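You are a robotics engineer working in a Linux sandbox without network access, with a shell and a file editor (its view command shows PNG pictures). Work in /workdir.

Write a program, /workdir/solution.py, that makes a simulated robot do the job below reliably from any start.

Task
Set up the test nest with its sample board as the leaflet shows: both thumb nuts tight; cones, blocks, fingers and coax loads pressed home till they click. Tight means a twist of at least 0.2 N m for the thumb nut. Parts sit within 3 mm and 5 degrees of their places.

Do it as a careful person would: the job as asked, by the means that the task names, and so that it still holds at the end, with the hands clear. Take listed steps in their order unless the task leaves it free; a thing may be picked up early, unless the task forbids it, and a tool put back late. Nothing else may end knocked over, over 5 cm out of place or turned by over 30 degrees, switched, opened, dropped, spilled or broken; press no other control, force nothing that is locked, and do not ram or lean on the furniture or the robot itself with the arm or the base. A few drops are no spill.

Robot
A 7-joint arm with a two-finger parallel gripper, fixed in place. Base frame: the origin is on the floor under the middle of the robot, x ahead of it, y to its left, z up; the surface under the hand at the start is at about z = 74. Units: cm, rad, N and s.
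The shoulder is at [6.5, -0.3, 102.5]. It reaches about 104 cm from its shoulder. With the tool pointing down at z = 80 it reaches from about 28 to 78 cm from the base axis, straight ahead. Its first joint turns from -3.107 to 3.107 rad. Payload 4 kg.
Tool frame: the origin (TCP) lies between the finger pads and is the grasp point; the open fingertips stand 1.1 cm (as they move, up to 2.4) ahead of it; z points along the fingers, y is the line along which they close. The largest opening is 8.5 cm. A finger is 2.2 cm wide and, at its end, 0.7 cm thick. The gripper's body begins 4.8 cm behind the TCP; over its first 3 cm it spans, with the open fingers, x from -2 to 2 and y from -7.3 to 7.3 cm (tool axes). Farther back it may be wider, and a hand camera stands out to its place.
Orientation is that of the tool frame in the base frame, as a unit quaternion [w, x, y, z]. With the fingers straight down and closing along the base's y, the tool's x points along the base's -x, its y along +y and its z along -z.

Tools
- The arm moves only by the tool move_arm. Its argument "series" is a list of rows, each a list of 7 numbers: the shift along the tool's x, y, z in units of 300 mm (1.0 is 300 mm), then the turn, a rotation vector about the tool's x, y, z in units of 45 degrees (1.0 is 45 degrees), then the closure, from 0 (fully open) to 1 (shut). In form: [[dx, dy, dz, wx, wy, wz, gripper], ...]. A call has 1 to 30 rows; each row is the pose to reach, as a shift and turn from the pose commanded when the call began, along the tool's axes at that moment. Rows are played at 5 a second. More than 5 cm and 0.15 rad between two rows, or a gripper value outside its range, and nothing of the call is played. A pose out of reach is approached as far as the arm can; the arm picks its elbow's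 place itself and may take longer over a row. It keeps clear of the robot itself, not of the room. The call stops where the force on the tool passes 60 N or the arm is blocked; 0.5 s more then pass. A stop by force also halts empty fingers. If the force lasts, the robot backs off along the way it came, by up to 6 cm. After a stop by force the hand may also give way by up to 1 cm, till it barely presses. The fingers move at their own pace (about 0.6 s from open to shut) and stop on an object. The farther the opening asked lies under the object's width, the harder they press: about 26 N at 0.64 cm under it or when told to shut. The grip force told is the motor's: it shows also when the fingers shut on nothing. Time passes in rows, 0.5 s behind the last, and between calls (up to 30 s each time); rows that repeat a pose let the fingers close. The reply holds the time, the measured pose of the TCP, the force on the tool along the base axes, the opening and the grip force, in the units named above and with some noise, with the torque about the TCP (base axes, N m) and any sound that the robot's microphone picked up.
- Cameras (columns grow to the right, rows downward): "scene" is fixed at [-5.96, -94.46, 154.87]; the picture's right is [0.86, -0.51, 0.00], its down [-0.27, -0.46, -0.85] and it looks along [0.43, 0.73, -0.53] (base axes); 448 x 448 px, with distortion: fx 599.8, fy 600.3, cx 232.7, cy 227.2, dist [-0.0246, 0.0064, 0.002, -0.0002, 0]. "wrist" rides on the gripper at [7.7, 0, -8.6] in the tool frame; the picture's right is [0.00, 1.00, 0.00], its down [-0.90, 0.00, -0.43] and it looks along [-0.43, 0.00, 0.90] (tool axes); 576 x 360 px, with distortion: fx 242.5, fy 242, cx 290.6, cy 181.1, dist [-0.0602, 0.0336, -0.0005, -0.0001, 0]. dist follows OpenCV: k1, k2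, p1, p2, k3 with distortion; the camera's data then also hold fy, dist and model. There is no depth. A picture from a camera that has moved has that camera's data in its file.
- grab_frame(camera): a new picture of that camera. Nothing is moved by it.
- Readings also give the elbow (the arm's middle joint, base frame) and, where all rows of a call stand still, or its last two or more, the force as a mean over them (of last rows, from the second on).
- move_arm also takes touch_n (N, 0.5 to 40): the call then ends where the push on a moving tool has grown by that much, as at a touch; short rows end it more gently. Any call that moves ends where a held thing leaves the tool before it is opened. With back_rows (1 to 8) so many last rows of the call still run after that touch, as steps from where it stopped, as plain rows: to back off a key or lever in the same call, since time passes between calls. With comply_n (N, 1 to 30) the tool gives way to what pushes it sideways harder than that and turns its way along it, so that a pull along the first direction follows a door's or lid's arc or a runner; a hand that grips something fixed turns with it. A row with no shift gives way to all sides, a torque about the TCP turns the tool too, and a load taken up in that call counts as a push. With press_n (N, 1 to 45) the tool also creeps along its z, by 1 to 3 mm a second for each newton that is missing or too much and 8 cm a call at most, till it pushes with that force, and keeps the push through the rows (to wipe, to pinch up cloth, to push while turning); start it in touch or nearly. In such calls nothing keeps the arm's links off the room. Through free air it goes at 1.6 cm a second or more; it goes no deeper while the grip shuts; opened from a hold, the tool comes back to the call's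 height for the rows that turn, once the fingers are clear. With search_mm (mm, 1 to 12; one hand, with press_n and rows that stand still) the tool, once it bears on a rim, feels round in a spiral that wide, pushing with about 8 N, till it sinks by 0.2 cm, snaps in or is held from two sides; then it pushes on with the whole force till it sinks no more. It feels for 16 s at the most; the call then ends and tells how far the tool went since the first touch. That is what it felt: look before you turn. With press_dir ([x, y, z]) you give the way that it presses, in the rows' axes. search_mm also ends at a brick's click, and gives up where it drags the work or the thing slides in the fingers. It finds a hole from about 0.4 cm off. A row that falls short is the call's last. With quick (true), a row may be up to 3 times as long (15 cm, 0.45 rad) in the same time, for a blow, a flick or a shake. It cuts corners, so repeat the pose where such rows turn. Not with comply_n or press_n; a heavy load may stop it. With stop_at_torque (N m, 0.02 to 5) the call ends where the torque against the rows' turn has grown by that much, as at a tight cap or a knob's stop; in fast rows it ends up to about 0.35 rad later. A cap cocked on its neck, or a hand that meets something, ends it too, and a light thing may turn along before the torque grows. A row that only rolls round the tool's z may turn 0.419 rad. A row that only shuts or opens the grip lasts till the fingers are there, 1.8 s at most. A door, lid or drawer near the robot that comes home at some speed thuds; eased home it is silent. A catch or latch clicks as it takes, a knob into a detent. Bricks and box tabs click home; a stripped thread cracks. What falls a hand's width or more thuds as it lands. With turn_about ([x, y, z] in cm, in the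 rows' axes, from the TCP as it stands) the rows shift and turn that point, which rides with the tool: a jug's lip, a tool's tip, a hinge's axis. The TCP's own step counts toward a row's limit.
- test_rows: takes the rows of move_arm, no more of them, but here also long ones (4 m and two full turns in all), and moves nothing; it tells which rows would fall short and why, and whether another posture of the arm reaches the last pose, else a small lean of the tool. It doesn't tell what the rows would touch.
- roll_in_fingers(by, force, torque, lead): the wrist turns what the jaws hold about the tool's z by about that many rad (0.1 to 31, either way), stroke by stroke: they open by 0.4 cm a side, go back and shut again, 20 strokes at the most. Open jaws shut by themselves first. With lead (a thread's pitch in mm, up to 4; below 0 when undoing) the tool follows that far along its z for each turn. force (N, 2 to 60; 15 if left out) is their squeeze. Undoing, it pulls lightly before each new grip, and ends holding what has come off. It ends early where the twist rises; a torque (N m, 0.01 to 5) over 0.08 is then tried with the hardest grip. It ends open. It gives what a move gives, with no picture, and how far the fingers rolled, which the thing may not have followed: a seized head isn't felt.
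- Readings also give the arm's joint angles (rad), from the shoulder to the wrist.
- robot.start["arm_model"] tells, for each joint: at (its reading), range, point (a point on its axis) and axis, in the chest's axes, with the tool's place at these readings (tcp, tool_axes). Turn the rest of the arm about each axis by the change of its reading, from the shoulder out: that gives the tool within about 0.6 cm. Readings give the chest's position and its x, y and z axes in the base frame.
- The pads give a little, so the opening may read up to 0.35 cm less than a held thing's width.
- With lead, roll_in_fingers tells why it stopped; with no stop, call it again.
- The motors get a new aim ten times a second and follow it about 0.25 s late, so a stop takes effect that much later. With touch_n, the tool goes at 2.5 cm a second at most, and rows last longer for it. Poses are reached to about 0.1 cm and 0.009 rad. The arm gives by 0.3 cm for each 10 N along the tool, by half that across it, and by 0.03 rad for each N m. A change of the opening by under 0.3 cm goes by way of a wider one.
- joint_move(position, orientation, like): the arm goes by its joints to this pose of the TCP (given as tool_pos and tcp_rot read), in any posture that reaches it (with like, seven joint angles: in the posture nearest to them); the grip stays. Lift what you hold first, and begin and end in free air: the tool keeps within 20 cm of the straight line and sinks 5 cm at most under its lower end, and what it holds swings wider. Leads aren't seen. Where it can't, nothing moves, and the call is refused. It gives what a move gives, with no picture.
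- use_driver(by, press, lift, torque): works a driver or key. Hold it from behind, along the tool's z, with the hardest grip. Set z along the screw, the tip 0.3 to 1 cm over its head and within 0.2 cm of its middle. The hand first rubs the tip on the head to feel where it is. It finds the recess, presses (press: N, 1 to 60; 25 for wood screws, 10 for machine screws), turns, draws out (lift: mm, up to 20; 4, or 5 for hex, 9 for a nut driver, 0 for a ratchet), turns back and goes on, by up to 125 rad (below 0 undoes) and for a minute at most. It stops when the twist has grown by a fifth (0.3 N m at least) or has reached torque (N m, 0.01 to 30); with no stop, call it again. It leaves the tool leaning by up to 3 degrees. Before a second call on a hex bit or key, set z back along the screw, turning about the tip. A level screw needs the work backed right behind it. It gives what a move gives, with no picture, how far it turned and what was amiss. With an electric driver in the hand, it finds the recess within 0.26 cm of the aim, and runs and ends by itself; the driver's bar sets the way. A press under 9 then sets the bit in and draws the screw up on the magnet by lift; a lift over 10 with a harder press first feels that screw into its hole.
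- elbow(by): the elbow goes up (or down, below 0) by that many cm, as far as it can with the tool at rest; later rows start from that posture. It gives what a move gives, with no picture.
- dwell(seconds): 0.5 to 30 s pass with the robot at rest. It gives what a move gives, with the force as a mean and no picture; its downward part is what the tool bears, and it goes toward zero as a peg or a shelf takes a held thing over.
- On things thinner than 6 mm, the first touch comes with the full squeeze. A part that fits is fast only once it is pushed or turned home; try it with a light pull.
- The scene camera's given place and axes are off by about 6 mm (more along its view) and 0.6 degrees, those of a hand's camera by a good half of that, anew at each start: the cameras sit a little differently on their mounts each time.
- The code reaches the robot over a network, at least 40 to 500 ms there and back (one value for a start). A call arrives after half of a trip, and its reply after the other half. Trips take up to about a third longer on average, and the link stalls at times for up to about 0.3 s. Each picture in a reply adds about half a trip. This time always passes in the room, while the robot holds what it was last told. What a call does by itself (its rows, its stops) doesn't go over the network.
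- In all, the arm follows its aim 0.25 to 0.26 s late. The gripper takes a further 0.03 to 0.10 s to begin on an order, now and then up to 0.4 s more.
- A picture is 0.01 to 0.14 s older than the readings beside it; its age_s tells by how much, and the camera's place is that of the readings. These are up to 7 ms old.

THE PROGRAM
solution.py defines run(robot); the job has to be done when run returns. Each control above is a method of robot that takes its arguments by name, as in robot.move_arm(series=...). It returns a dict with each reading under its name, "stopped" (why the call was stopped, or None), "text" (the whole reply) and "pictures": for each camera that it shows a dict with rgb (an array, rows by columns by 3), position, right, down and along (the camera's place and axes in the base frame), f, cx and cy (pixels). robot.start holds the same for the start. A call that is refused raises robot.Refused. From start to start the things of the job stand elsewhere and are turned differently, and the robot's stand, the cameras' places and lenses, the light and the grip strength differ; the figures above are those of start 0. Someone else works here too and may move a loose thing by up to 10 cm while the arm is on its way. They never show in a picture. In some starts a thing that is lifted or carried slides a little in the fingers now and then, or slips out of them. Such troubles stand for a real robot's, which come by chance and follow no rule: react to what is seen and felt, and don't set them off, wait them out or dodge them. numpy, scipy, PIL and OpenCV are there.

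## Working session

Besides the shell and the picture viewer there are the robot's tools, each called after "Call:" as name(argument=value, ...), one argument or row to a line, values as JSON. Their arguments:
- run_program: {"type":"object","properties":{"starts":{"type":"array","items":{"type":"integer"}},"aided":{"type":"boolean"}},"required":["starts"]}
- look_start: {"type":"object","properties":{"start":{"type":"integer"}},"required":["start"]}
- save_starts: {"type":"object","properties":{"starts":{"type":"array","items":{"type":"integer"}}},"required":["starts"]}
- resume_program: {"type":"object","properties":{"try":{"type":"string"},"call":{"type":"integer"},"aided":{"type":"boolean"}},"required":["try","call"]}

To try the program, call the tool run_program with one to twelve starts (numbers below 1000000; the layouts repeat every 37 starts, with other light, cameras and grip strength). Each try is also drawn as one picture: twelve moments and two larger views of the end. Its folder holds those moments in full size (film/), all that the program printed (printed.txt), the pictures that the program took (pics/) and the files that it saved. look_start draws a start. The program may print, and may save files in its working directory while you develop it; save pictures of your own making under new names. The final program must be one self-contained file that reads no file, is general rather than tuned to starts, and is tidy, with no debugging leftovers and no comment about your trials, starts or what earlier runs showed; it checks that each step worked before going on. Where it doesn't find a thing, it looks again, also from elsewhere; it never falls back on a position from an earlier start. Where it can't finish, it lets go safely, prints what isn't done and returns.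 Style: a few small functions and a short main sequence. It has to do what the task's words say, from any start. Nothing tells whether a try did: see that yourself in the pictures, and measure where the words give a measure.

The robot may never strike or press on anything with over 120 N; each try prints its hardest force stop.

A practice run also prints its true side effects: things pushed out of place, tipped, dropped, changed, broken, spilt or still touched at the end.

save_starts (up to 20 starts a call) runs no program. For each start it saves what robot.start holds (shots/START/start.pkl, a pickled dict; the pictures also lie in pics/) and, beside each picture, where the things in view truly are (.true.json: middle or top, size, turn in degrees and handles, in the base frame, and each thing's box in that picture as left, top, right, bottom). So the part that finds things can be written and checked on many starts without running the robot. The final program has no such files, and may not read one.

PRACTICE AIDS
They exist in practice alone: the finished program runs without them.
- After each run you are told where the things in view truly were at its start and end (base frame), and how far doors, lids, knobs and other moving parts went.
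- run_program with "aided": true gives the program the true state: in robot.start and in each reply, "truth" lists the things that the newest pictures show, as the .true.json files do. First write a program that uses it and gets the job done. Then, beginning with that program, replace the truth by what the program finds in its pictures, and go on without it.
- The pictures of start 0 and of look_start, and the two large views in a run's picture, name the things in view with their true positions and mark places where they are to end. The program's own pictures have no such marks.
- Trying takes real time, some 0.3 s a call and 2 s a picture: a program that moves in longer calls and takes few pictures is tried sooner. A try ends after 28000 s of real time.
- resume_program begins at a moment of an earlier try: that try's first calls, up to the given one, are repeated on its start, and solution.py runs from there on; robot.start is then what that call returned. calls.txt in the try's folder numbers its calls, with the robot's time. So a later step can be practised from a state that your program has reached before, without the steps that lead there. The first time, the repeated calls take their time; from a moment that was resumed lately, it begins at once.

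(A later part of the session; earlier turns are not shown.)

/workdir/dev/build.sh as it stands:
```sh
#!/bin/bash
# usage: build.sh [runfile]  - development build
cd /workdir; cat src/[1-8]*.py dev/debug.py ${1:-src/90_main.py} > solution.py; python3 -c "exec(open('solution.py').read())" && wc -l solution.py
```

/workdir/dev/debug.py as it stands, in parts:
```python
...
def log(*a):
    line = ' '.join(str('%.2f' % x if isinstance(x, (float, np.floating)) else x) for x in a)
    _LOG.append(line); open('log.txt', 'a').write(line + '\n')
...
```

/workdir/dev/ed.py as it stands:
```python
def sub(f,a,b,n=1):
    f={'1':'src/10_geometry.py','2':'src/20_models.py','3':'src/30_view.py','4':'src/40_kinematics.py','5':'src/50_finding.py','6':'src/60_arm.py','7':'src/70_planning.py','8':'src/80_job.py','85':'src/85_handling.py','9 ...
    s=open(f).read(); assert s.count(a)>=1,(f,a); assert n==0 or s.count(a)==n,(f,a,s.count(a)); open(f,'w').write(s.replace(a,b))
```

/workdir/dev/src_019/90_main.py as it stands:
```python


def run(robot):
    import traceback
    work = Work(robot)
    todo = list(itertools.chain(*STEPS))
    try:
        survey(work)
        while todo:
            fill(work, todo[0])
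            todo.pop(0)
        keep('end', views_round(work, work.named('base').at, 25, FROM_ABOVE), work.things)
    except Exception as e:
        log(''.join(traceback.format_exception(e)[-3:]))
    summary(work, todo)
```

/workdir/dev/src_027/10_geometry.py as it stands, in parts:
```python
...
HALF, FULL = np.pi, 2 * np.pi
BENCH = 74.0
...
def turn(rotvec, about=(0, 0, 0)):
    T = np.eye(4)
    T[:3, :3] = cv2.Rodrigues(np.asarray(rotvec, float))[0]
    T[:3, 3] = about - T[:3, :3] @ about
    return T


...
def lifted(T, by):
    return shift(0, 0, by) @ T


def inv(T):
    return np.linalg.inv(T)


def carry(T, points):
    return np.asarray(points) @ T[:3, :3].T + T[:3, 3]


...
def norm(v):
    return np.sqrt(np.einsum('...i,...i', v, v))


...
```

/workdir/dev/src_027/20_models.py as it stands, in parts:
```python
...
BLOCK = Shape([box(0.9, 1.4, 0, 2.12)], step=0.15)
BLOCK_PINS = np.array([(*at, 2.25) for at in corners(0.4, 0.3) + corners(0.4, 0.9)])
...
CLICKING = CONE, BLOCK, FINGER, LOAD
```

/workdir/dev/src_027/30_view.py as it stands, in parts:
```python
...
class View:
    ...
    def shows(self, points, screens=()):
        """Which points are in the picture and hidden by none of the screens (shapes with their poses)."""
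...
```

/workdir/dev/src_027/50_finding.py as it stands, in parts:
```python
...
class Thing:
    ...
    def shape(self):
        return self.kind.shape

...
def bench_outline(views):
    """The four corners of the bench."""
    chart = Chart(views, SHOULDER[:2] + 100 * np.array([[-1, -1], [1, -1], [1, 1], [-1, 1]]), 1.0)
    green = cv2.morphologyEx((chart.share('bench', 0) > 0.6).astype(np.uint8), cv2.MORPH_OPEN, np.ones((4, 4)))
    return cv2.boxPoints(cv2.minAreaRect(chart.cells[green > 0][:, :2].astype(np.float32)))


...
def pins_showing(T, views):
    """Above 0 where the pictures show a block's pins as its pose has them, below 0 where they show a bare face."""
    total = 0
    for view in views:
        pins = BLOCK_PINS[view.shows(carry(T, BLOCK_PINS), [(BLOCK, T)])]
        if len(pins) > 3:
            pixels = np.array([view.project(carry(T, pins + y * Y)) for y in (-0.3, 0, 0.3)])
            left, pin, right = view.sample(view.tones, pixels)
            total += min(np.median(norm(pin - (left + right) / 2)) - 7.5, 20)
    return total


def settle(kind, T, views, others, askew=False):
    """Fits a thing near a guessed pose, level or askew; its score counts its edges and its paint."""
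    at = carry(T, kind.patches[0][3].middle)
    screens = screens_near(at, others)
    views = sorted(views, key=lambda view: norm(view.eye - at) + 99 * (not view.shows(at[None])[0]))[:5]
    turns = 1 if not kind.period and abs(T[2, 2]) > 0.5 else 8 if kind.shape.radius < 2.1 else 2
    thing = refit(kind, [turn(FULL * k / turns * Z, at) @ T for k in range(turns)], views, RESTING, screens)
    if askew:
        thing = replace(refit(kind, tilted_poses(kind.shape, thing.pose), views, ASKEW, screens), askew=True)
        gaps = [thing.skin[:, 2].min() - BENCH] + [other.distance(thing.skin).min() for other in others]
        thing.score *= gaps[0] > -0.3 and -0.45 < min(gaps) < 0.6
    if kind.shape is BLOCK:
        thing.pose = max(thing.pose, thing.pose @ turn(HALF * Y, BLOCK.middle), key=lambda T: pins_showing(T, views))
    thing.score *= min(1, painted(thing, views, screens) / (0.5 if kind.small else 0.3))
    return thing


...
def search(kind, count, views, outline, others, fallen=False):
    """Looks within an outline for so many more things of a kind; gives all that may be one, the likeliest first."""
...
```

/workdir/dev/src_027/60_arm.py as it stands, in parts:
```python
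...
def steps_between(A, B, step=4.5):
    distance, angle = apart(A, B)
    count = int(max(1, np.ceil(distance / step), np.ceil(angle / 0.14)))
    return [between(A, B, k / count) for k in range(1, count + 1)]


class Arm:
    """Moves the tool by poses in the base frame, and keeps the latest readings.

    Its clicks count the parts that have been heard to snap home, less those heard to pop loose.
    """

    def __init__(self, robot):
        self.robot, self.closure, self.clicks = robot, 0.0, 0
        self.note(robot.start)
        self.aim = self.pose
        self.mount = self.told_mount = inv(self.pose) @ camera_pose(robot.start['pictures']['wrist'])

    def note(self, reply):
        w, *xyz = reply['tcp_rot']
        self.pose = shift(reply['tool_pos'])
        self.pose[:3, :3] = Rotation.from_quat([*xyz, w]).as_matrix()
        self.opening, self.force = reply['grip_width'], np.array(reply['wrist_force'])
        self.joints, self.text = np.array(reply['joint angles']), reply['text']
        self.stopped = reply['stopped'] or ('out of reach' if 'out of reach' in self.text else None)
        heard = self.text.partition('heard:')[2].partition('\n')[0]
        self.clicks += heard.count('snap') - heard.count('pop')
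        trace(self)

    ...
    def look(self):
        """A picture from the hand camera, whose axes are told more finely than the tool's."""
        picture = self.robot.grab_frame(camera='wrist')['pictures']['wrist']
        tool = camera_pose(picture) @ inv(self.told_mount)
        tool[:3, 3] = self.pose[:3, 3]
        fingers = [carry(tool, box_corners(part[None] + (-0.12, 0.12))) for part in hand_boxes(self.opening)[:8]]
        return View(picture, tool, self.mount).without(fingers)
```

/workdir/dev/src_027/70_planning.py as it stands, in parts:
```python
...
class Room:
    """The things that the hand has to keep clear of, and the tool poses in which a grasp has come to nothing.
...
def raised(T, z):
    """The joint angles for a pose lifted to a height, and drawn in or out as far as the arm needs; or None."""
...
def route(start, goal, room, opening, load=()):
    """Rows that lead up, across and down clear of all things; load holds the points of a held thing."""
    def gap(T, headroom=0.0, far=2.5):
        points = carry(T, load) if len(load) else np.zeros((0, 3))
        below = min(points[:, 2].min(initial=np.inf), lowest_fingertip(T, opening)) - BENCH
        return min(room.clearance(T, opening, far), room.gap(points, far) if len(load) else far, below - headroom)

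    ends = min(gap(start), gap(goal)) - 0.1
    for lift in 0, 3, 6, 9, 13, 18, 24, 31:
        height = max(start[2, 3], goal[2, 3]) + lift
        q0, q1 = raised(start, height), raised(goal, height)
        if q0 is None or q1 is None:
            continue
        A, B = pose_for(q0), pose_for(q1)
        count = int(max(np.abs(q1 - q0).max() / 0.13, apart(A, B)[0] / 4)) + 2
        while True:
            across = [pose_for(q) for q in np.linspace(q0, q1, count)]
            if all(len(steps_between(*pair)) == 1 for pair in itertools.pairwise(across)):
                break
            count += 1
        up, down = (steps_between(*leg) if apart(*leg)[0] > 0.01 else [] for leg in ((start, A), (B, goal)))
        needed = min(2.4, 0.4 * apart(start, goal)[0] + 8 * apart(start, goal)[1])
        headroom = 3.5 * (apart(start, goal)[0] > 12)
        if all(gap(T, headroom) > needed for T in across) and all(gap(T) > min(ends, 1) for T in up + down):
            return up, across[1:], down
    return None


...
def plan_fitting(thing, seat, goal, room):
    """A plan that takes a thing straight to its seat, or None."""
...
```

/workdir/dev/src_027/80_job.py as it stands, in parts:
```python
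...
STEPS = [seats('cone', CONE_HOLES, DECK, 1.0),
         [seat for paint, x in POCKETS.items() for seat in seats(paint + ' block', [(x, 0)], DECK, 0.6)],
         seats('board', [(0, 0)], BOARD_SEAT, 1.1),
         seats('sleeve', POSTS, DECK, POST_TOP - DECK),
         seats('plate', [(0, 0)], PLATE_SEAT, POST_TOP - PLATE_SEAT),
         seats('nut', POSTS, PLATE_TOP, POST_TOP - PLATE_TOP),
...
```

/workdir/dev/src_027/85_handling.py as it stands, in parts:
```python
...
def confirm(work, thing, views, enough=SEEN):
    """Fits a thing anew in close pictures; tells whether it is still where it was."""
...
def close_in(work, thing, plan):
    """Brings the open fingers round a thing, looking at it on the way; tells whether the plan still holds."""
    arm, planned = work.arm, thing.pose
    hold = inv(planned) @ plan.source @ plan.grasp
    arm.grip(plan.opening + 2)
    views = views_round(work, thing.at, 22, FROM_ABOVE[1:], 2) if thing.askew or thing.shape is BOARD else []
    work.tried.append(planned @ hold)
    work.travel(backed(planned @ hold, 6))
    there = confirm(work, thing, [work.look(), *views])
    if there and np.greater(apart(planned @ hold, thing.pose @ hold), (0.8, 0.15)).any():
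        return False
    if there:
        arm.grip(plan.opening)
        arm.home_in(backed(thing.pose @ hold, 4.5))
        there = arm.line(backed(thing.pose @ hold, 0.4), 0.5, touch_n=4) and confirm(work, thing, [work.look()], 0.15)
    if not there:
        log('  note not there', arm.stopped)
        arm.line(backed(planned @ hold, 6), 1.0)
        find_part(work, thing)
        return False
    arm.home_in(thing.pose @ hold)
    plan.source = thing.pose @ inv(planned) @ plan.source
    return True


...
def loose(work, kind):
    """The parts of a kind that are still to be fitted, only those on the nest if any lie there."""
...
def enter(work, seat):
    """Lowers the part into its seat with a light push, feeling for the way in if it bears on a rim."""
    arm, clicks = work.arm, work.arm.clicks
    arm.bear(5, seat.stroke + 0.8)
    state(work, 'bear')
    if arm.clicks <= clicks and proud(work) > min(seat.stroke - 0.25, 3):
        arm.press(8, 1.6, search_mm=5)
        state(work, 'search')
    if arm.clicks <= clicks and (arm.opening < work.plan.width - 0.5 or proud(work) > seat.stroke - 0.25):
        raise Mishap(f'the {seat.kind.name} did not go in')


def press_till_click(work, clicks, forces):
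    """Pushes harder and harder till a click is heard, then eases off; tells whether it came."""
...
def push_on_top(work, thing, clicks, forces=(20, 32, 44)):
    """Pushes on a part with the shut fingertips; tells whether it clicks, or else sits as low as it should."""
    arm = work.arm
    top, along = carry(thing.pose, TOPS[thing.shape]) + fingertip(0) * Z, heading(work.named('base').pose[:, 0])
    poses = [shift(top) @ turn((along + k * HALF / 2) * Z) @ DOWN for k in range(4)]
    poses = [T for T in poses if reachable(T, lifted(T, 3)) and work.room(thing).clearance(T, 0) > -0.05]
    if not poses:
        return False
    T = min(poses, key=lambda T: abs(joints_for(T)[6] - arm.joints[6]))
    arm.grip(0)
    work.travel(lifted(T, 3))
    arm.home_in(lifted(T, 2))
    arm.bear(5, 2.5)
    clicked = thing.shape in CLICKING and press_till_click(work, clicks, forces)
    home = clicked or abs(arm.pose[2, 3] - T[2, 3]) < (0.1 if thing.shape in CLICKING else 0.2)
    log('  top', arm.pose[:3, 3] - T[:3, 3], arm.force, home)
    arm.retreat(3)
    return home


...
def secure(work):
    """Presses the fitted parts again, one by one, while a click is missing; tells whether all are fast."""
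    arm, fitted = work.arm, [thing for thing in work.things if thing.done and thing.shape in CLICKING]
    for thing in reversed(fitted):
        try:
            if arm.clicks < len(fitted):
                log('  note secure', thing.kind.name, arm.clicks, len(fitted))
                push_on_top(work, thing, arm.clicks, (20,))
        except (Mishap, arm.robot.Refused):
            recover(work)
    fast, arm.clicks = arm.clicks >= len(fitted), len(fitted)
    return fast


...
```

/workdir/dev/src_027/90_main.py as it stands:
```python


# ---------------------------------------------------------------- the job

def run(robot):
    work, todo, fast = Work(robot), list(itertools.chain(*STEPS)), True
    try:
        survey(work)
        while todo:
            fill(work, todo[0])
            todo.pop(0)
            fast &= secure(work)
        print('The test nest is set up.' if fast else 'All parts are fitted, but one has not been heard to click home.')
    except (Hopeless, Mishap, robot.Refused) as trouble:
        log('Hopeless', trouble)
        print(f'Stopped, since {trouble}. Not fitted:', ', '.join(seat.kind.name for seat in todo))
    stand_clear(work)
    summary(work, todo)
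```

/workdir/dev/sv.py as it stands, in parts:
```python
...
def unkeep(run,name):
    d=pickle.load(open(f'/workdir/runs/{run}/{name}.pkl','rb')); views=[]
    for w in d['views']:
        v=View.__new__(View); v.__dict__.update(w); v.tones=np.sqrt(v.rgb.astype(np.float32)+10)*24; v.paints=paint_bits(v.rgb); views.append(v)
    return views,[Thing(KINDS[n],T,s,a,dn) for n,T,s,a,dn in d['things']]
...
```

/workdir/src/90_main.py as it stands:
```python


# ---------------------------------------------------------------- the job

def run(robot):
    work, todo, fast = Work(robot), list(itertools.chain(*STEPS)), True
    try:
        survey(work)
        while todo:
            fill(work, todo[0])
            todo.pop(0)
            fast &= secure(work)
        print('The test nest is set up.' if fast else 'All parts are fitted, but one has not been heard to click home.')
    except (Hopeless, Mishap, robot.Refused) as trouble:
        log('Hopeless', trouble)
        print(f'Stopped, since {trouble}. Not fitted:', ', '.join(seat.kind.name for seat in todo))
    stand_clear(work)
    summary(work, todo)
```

View /workdir/v/a.png

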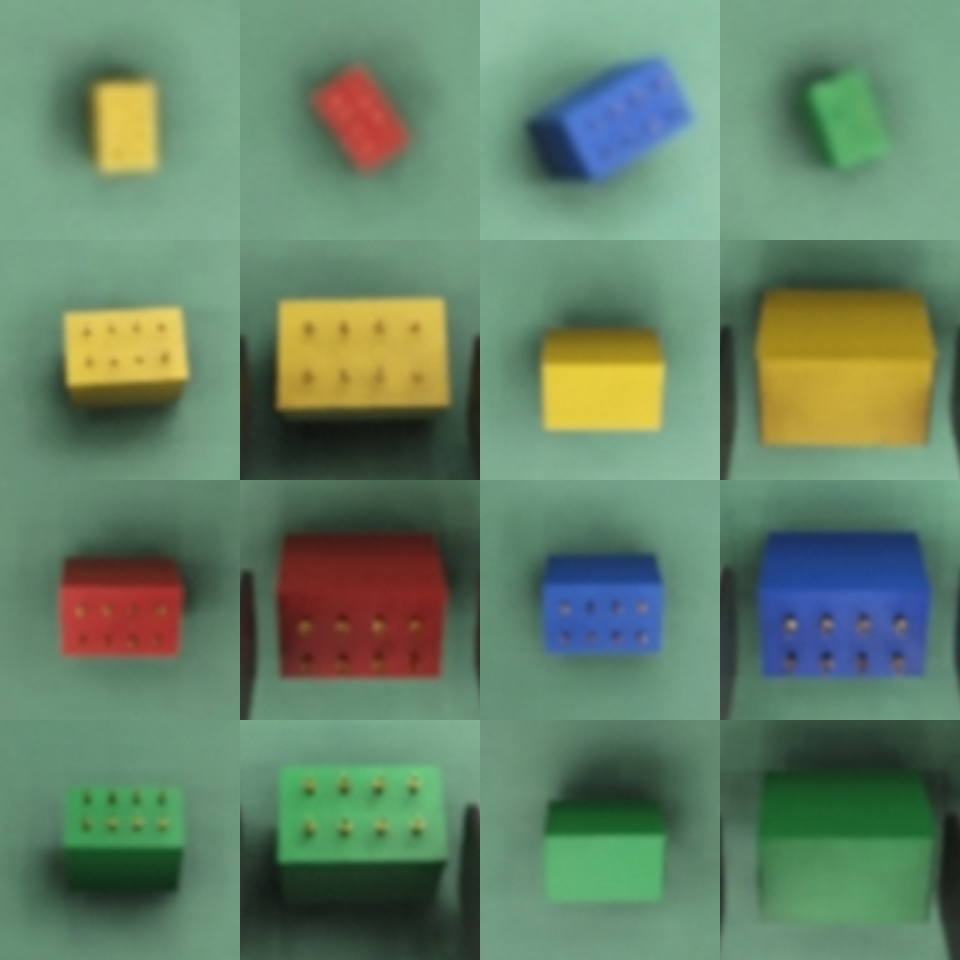

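```bash
cd /workdir && python3 - <<'EOF'
exec(open('/workdir/dev/ed.py').read())
sub('5', '''    """Above 0 where the pictures show a block's pins as its pose has them, below 0 where they show a bare face."""
    total = 0
    for view in views:
        pins = BLOCK_PINS[view.shows(carry(T, BLOCK_PINS), [(BLOCK, T)])]
        if len(pins) > 3:
''', '''    """Above 0 where close pictures show a block's pins as its pose has them, below 0 where they show a bare face."""
    total = 0
    for view in views:
        pins = BLOCK_PINS[view.shows(carry(T, BLOCK_PINS), [(BLOCK, T)])]
        if len(pins) > 3 and norm(view.eye - T[:3, 3]) < 31:
''')
sub('5', '''def settle(kind''', '''def by_its_pins(T, views):
    """A block's pose, turned over if its pins show it to lie the other way up."""
    return max(T, T @ turn(HALF * Y, BLOCK.middle), key=lambda pose: pins_showing(pose, views))


def settle(kind''')
sub('5', "thing.pose = max(thing.pose, thing.pose @ turn(HALF * Y, BLOCK.middle), key=lambda T: pins_showing(T, views))", "thing.pose = by_its_pins(thing.pose, views)")
sub('85', """    there = confirm(work, thing, [work.look(), *views])
""", """    views.insert(0, work.look())
    there = confirm(work, thing, views)
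    if there and thing.shape is BLOCK and abs(thing.pose[2, 2]) > 0.85:
        thing.pose = by_its_pins(thing.pose, views[:1])
""")
# own click for each part; pops are dealt with by secure
sub('6', '''    """Moves the tool by poses in the base frame, and keeps the latest readings.

    Its clicks count the parts that have been heard to snap home, less those heard to pop loose.
    """
''', '''    """Moves the tool by poses in the base frame, and keeps the latest readings.

    It counts the clicks of parts that snap home, and the pops of those that come loose again.
    """
''')
sub('6', "self.robot, self.closure, self.clicks = robot, 0.0, 0", "self.robot, self.closure, self.clicks, self.pops = robot, 0.0, 0, 0")
sub('6', "        self.clicks += heard.count('snap') - heard.count('pop')\n", "        self.clicks, self.pops = self.clicks + heard.count('snap'), self.pops + heard.count('pop')\n")
sub('85', "if arm.clicks <= clicks and", "if arm.clicks == clicks and", 2)
sub('85', '''"""Pushes on a part with the shut fingertips; tells whether it clicks, or else sits as low as it should."""''',
 '''"""Pushes on a part with the shut fingertips; tells whether it clicks, or sits low enough if it has no catch."""''')
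sub('85', """    clicked = thing.shape in CLICKING and press_till_click(work, clicks, forces)
    home = clicked or abs(arm.pose[2, 3] - T[2, 3]) < (0.1 if thing.shape in CLICKING else 0.2)
""", """    home = press_till_click(work, clicks, forces) if thing.shape in CLICKING else abs(arm.pose[2, 3] - T[2, 3]) < 0.2
""")
sub('85', '''    """Presses the fitted parts again, one by one, while a click is missing; tells whether all are fast."""''',
 '''    """Presses the fitted parts again, the nearest first, while one has popped loose; tells whether all are fast."""''')
sub('85', """    for thing in reversed(fitted):
        try:
            if arm.clicks < len(fitted):
                log('  note secure', thing.kind.name, arm.clicks, len(fitted))""", """    for thing in sorted(fitted, key=lambda thing: norm(thing.at - arm.pose[:3, 3])):
        try:
            if arm.clicks - arm.pops < len(fitted):
                log('  note secure', thing.kind.name, arm.clicks, arm.pops, len(fitted))""")
sub('85', """    fast, arm.clicks = arm.clicks >= len(fitted), len(fitted)
""", """    fast = arm.clicks - arm.pops >= len(fitted)
    arm.clicks, arm.pops = len(fitted), 0
""")
sub('9', "'All parts are fitted, but one has not been heard to click home.'", "'All parts are fitted, but one has popped loose and not clicked again.'")
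EOF
dev/build.sh
python3 - <<'EOF'
import glob,re
for f in sorted(glob.glob('/workdir/runs/02[0-247]_*/log.txt')):
    L=[l for l in open(f) if not l.startswith('  [')]; last=''
    for i,l in enumerate(L):
        if re.match(r'^[a-z].* (direct|staging)',l): last=' '.join(l.split()[:3])
        if l.startswith('MISHAP') and ('left the tool' in l or 'slipped' in l):
            seeks=[]
            for m in L[i+1:]:
                if m.startswith('  seek'): seeks.append(m)
                elif not m.startswith('  note'): break
            pos=re.search(r't=\S+ (\[.*\])',l).group(1)
            found=re.search(r'array\((\[.*?\])\), np.float64\((\S{,5})',seeks[-1]) if seeks else None
            print(f.split('/')[-2],last,pos,len(seeks),found.groups() if found else None)
EOF
```

```text
1792 solution.py
020_start15 board direct 0.84 [ 33.22 -32.83  91.33] 2 ('[ 32.56, -31.92,  74.57]', '1.0),')
020_start15 finger direct 3.50 [54.32 20.85 91.54] 2 ('[62.95, 23.14, 74.69]', '-4.02')
020_start15 load direct 1.03 [57.03  4.63 84.38] 2 ('[64.98, -4.85, 74.71]', '5.219')
020_start17 cone direct 0.63 [53.44  4.41 83.63] 2 ('[53.5 ,  4.48, 78.8 ]', '1.0),')
020_start19 board direct 1.17 [ 43.36 -21.37  80.28] 2 ('[ 43.01, -20.35,  76.17]', '1.0),')
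020_start19 board direct 0.81 [ 50.16 -10.9   78.85] 2 ('[ 51.4 , -10.53,  74.56]', '1.0),')
020_start21 cone direct 0.62 [52.67 12.21 86.17] 2 ('[46.75, 26.23, 74.7 ]', '-7.79')
020_start21 blue block direct [55.05  8.03 91.51] 2 ('[60.55, 22.26, 74.9 ]', '2.290')
020_start21 nut direct 0.73 [66.39  2.92 91.91] 2 ('[ 61.14, -12.48,  74.75]', '1.0),')
020_start24 cone direct 1.30 [57.27  2.48 85.82] 2 None
021_start25 finger staging 0.69 [50.96 42.47 85.16] 2 ('[48.57, 45.02, 74.69]', '-5.00')
021_start27 board direct 1.24 [ 48.61 -17.36  91.47] 2 ('[ 42.12, -23.75,  75.79]', '0.955')
021_start27 sleeve staging 0.44 [ 46.81 -42.86  81.34] 5 ('[ 55.03, -40.87,  75.09]', '-1.88')
021_start31 sleeve direct 0.61 [41.65  2.24 91.56] 4 ('[ 44.42, -18.73,  75.09]', '-4.48')
021_start32 sleeve direct 0.61 [63.23 -7.35 93.91] 10 None
021_start33 plate direct 0.64 [ 54.4  -35.56  90.93] 2 ('[ 55.07, -35.59,  76.  ]', '1.0),')
022_start32 yellow block direct [ 51.63 -25.74  88.95] 2 ('[ 47.14, -34.04,  75.06]', '1.0),')
022_start32 finger direct 3.50 [57.19  9.49 91.24] 2 ('[61.04,  5.15, 74.69]', '6.944')
024_start76 cone direct 0.63 [58.62  2.15 83.45] 2 ('[57.36,  4.82, 78.54]', '-0.37')
027_start112 load staging 1.24 [66.73  8.73 84.49] 2 ('[73.35,  1.37, 74.71]', '-1.34')
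027_start130 red block staging [64.74 26.2  84.35] 2 ('[68.84, 34.76, 75.06]', '0.999')
027_start131 green block staging [74.45  7.15 92.1 ] 2 ('[72.6 , 32.15, 75.4 ]', '2.366')
027_start131 green block staging [ 63.52 -15.9   91.65] 2 ('[ 66.87, -10.51,  74.9 ]', '3.264')
027_start131 nut direct 0.73 [50.77  8.98 92.17] 4 None
027_start131 nut direct 0.74 [60.7  15.07 92.09] 2 ('[68.38,  8.85, 74.75]', '1.0),')
027_start141 board direct 0.94 [ 24.21 -62.55  92.56] 2 ('[ 12.98, -70.5 ,  74.57]', '1.0),')
027_start141 board direct 0.94 [ 20.95 -65.28  92.18] 2 ('[ 12.67, -70.66,  74.57]', '1.0),')
```

```bash
cd /workdir && python3 - <<'EOF'
exec(open('/workdir/dev/ed.py').read())
sub('7', '''    """Rows that lead up, across and down clear of all things; load holds the points of a held thing."""''',
 '''    """Rows that lead up, across and down clear of all things.

    Load holds the points of a held thing; that is carried low, and climbs on its way where it can.
    """''')
sub('7', """    for lift in 0, 3, 6, 9, 13, 18, 24, 31:
        height = max(start[2, 3], goal[2, 3]) + lift
        q0, q1 = raised(start, height), raised(goal, height)
        if q0 is None or q1 is None:
""", """    for lift, climb in itertools.product((0, 1.5, 3, 6, 9, 13, 18, 24, 31), (9, 6, 3, 0) if len(load) else (0,)):
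        height = max(start[2, 3], goal[2, 3]) + lift
        q0, q1 = raised(start, height - climb), raised(goal, height)
        if q0 is None or q1 is None or height - climb < start[2, 3]:
""")
EOF
cat > dev/t36.py <<'EOF'
exec(open('/workdir/dev/sv.py').read())
old={}; exec(''.join(open(f).read() for f in sorted(glob.glob('/workdir/dev/src_027/[1-7]*.py'))),old)
for run in sys.argv[1:]:
    views,things=unkeep(run,'001_survey'); outline=bench_outline(views); out=[]; cpu=[0,0]
    named=lambda n: next(t for t in things if t.kind.name==n)
    for seat in itertools.chain(*STEPS):
        goal=named(seat.host).pose@seat.pose; ts=[t for t in things if t.kind is seat.kind and not t.done]
        for t in ts:
            room=Room([o for o in things if o is not t],outline); p=plan_fitting(t,seat,goal,room)
            if p: break
        if p:
            load=carry(inv(p.grasp),t.shape.skin)[::3]; a,b=lifted(p.source@p.grasp,2),lifted(p.target@p.grasp,seat.stroke+1.5); row=[]
            for k,f in enumerate((old['route'],route)):
                t0=time.time(); legs=f(a,b,room,p.width,load); cpu[k]+=time.time()-t0
                if not legs: row.append(None); continue
                h=[carry(T,load)[:,2].min()-BENCH for T in legs[0][-1:]+legs[1]]; row.append((round(h[0]),round(np.mean(h)),round(max(h)),len(h)))
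                assert all(len(steps_between(*pr,5))==1 for pr in itertools.pairwise([a]+legs[0]+legs[1]+legs[2]))
            out.append(f'{seat.kind.name.split()[-1]} {row[0]}>{row[1]}')
        t.pose,t.done=goal,True
    print(run,np.round(cpu,1),'; '.join(out))
EOF
python3 dev/t36.py 027_start131 027_start141 027_start121 027_start125 2>&1 | sed 's/, /,/g'
```

```text
027_start131 [0.6 1.4] cone (14,14,14,10)>(8,11,14,10); cone (14,14,14,13)>(14,14,14,13); cone (11,11,11,8)>(8,9,11,8); cone (14,14,14,14)>(11,13,14,14); block (15,15,15,9)>(9,12,15,9); block (15,15,15,7)>(12,13,14,7); block (11,12,12,10)>(8,10,11,10); board (15,15,15,16)>(9,12,15,16); sleeve (15,15,15,5)>(11,12,14,5); sleeve (15,15,16,8)>(8,11,14,8); plate (15,15,15,9)>(14,14,14,9); nut (15,15,15,5)>(8,11,14,5); nut (15,15,15,5)>(11,12,14,5); finger (14,14,14,10)>(14,14,14,10); load (15,15,15,11)>(9,12,15,11); load (15,15,15,7)>(9,12,15,6)
027_start141 [0.8 1.7] cone (14,14,14,9)>(8,11,14,9); cone (14,14,14,10)>(14,14,14,10); cone (14,14,14,8)>(8,11,14,8); cone (11,11,11,8)>(11,11,11,8); block (12,12,12,6)>(9,10,12,6); block (15,15,15,10)>(9,12,14,11); block (14,15,15,14)>(8,12,14,14); block (11,12,12,11)>(8,10,11,11); board (15,16,16,13)>(9,13,15,13); sleeve (15,15,15,4)>(11,12,14,4); sleeve (15,15,15,6)>(8,11,14,6); plate (15,15,15,10)>(14,14,14,10); nut (15,16,16,13)>(8,11,14,14); nut (15,15,15,10)>(14,14,14,10); finger (20,17,20,21)>(11,13,17,22); load (12,12,12,6)>(6,9,12,6); load (15,15,15,6)>(9,12,15,6)
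027_start121 [0.7 1.6] cone (14,14,14,8)>(8,11,14,9); cone (11,11,11,14)>(11,11,11,14); cone (11,11,11,9)>(8,9,11,9); cone (8,8,8,12)>(8,8,8,12); block (12,12,12,6)>(9,10,12,7); block (14,15,15,11)>(14,15,15,11); board (15,15,15,15)>(9,12,15,15); sleeve (15,15,16,8)>(8,11,14,8); sleeve (15,15,15,14)>(8,11,14,14); plate (15,15,15,9)>(14,14,14,9); nut (15,15,15,15)>(8,11,14,15); nut (15,15,16,7)>(8,11,14,7); finger (16,12,16,18)>(16,12,16,18); load (15,15,15,8)>(9,12,15,8); load (15,15,16,9)>(6,11,15,9)
027_start125 [0.8 2. ] cone (8,8,8,15)>(8,8,8,15); cone (8,8,8,10)>(8,8,8,10); cone (8,8,8,12)>(8,8,8,12); cone (8,8,8,11)>(8,8,8,11); block (11,12,12,15)>(8,10,11,15); block (8,9,9,10)>(8,9,9,10); block (9,9,9,11)>(9,9,9,11); block (12,12,12,16)>(9,10,12,16); board (15,15,15,17)>(9,12,15,17); sleeve (15,15,15,8)>(8,11,14,8); sleeve (15,15,15,6)>(8,11,14,6); plate (15,15,15,12)>(14,14,14,12); nut (15,16,16,10)>(8,11,14,10); nut (15,16,17,13)>(8,12,14,14); finger (23,16,23,16)>(20,15,20,16); finger (17,13,17,20)>(8,9,14,20); load (15,15,15,8)>(9,12,15,9); load (15,15,15,8)>(9,12,15,8)
```

```bash
cd /workdir && for s in 123 130 125 119 141; do echo "== $s"; grep -v "^  \[" runs/027_start$s/log.txt | cut -c1-230 | grep -B5 -A4 -E "MISHAP|note" | head -42; done
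```

```text
== 123
  bear [-0.07  0.02 -0.  ] [-1.1  0.3  5.1] 2.79 ['heard: snap']
  press 20 [-0.07  0.02 -0.01] [-4.9 -2.4 19.6] 2.79 []
blue block staging 0.78 0.00 up 1.00 1.00 t=278.6 22.52
  see blue block 1 0.44 [ 0.06 -0.08  0.  ] 2.75
  see blue block 1 0.07 [ 0.74  0.24 -0.  ] 1.35
  note not there None
  seek blue block 3 [(0.7509506596064556, array([78.69, 51.65, 75.06]), np.float64(1.0), False)] 23.92 ('TRUE', [])
  seek blue block 6 [(0.6597325080303724, array([78.71, 51.61, 75.06]), np.float64(0.9999999999999999), False)] 25.57 ('TRUE', [])
blue block staging 1.33 0.00 up 1.00 1.00 t=316.8 25.68
  see blue block 1 0.67 [-0.01 -0.04  0.  ] 1.70
--
  gripped 2.55 2.76 [ 0.    0.02 -0.  ] [-0.1  0.4  0.2]
  hold 0.71 2.08 [-0.07  0.05  0.09] [ 0.09  3.16 -0.01] 2.55
  see base 1 0.80 [ 0.04 -0.02  0.  ] 0.06
  bear [ 0.04 -0.01  1.43] [-0.7 -0.1  4.8] 2.55 []
  search [ 0.59 -0.18  1.43] [0.5 4.2 8.2] 2.55 ['the tool went since the first touch: [0.54, -0.18, 0.0]']
MISHAP the nut did not go in t=823.5 [47.14 -0.67 87.31] 2.55
  hold 0.71 2.06 [-0.08  0.05  0.09] [ 0.08  2.91 -0.01] 2.55
  see base 1 0.76 [-0.02 -0.05  0.  ] 0.00
  bear [-0.06  0.05  0.69] [-1.7  0.9  3.1] 2.55 []
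  roll [0.   0.03 0.28] [1.1 0.2 0.5] 3.83 ['fingers rolled: 16.406', 'strokes: 6']
--
  gripped 1.35 1.38 [0.   0.02 0.  ] [0.3 0.  0.4]
  hold 0.69 1.02 [ 0.05  0.04 -0.09] [0.   0.31 0.08] 1.35
  put [ 0.   -0.02 -0.01] [-1.6  0.6  4. ]
finger direct 3.47 0.68 pitch 45.00 t=1049.0 33.04
  see finger 1 0.25 [-0.26 -0.1  -0.  ] 9.84
  note not there None
  seek finger 3 [(0.7854895883550972, array([ 57.92, -22.66,  74.69]), np.float64(-2.7496309016966334e-10), False)] 34.13 ('TRUE', [])
  seek finger 6 [(0.7726449848474617, array([ 57.92, -22.66,  74.69]), np.float64(8.042104829129677e-10), False)] 35.34 ('TRUE', [])
finger direct 3.47 0.68 pitch 45.00 t=1105.2 35.70
  see finger 1 0.74 [ 0.01  0.07 -0.  ] 0.43
== 130
  press 20 [0.   0.   0.09] [-5.6 -0.1 20.9] 2.82 []
red block staging 2.44 0.00 up 1.00 1.00 t=232.9 19.82
  see red block 1 0.73 [ 0.02 -0.13  0.  ] 0.44
  see red block 1 0.77 [-0.02 -0.05 -0.  ] 0.04
  gripped 2.80 2.80 [ 0.   -0.01  0.  ] [ 0.6  0.1 -0.1]
MISHAP the arm was stopped on its way (the held thing left the tool; the commanded pose is now the measured one) t=250.8 [64.74 26.2  84.35] 0.02
  seek red block 3 [(0.8060043828918924, array([68.83, 34.8 , 75.06]), np.float64(0.9999999999999999), False)] 21.51 ('TRUE', [])
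  seek red block 6 [(0.7109297536493844, array([68.84, 34.76, 75.06]), np.float64(0.9999999999999999), False)] 23.47 ('TRUE', [])
red block direct 1.13 0.00 pitch 0.00 t=301.8 23.50
  see red block 1 0.85 [ 0.03 -0.1   0.  ] 0.43
--
  gripped 2.76 2.76 [0.   0.04 0.  ] [-0.8 -0.5  0.4]
  hold 0.72 2.19 [-0.01  0.02  0.14] [ 0.03  2.18 -0.  ] 2.76
  see base 1 0.72 [-0.05 -0.07  0.  ] 0.15
  bear [ 0.06 -0.    1.48] [-1.  -0.2  3.6] 2.76 []
  search [ 0.58 -0.27  1.47] [0.8 3.  7.3] 2.76 ['the tool went since the first touch: [0.51, -0.28, 0.0]']
MISHAP the nut did not go in t=843.3 [59.24  6.09 87.36] 2.76
  hold 0.68 2.20 [0.   0.02 0.12] [ 0.05  2.3  -0.  ] 2.76
  see base 1 0.75 [-0.    0.06  0.  ] 0.14
  bear [-0.05 -0.02  0.76] [-5.5 -0.3  5.5] 2.76 []
  roll [0.05 0.01 0.49] [ 0.7 -0.1 -0.5] 4.11 ['fingers rolled: 16.057', 'strokes: 6']
== 125
  roll [0.03 0.01 0.21] [-0.7  0.5  0.1] 3.88 ['fingers rolled: 6.51', 'strokes: 5', 'stopped: the twist at the wrist rose to the torque asked for']
  top [-0.05  0.05 -0.01] [-1.4  0.6  4.3] True
nut direct 0.76 0.00 pitch 0.00 t=722.3 27.88
  see nut 1 0.71 [ 0.   -0.03 -0.  ] 0.00
  see nut 1 0.02 [0.13 0.53 0.  ] 0.00
  note not there None
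  seek nut 3 [(np.float64(0.7827823379173312), array([ 35.69, -24.55,  74.98]), np.float64(0.7480151767815543), True)] 34.27 ('TRUE', [])
  seek nut 6 [(np.float64(0.7457343265471525), array([ 35.65, -24.59,  75.05]), np.float64(0.7440843641416913), True)] 42.94 ('TRUE', [])
nut staging 0.75 0.00 up 0.74 1.00 t=793.4 44.47
  see nut 3 0.73 [ 0.02 -0.01 -0.  ] 4.79
--
  put [ 0.07 -0.01 -0.04] [-0.5 -0.2  4.7]
finger direct 3.24 0.51 pitch 30.00 t=1289.0 51.50
  see finger 1 0.40 [-0.95 -0.32 -0.  ] 11.00
finger direct 3.51 0.68 pitch 45.00 t=1294.3 51.88
  see finger 1 0.30 [-0.17 -0.34  0.  ] 8.96
  note not there None
  seek finger 3 [(0.7815761986685528, array([57.65,  9.59, 74.69]), np.float64(3.310197762084951e-10), False)] 53.11 ('TRUE', [])
  seek finger 6 [(0.7918313435913226, array([57.69,  9.6 , 74.69]), np.float64(3.720269081091747e-10), False)] 54.49 ('TRUE', [])
finger direct 3.51 0.68 pitch 45.00 t=1357.8 54.76
  see finger 1 0.83 [ 0.05  0.06 -0.  ] 0.03
== 119
== 141
  press 20 [ 0.    0.02 -0.01] [-3.   3.1 20. ] 2.78 []
board direct 0.94 0.00 pitch 0.00 t=325.0 21.69
  see board 3 0.70 [-0.09 -0.    0.12] 1.08
  see board 1 0.53 [ 0.03  0.04 -0.  ] 0.24
  gripped 3.20 3.20 [ 0.   -0.04  0.  ] [ 0. -1.  0.]
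MISHAP the arm was stopped on its way (stopped in row 8: the held thing left the tool; the commanded pose is now the measured one) t=350.2 [ 24.21 -62.55  92.56] 0.00
  seek board 3 [(np.float64(0.5113328317080218), array([ 12.98, -70.5 ,  74.57]), np.float64(1.0), False)] 34.41 ('TRUE', [])
  seek board 6 [(0.6695778238754172, array([ 12.98, -70.5 ,  74.57]), np.float64(1.0), False)] 37.65 ('TRUE', [])
board direct 0.94 0.00 pitch 0.00 t=408.9 37.68
  see board 3 0.72 [-0.    0.01  0.1 ] 0.54
  see board 1 0.68 [-0.03 -0.05 -0.  ] 0.02
  gripped 3.23 3.20 [ 0.    0.03 -0.  ] [-0.4  0.6  4.8]
MISHAP the arm was stopped on its way (stopped in row 7: the held thing left the tool; the commanded pose is now the measured one) t=436.2 [ 20.95 -65.28  92.18] 0.02
  seek board 3 [(0.728746884481691, array([ 12.67, -70.67,  74.57]), np.float64(1.0), False)] 41.09 ('TRUE', [])
  seek board 6 [(0.691223703457883, array([ 12.67, -70.66,  74.57]), np.float64(1.0), False)] 44.41 ('TRUE', [])
board direct 1.01 0.00 pitch 0.00 t=485.6 44.44
  see board 3 0.75 [-0.    0.01  0.08] 0.85
```

```bash
cd /workdir && dev/build.sh && rm -rf dev/src_028 && cp -r src dev/src_028
```

```text
1795 solution.py
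```

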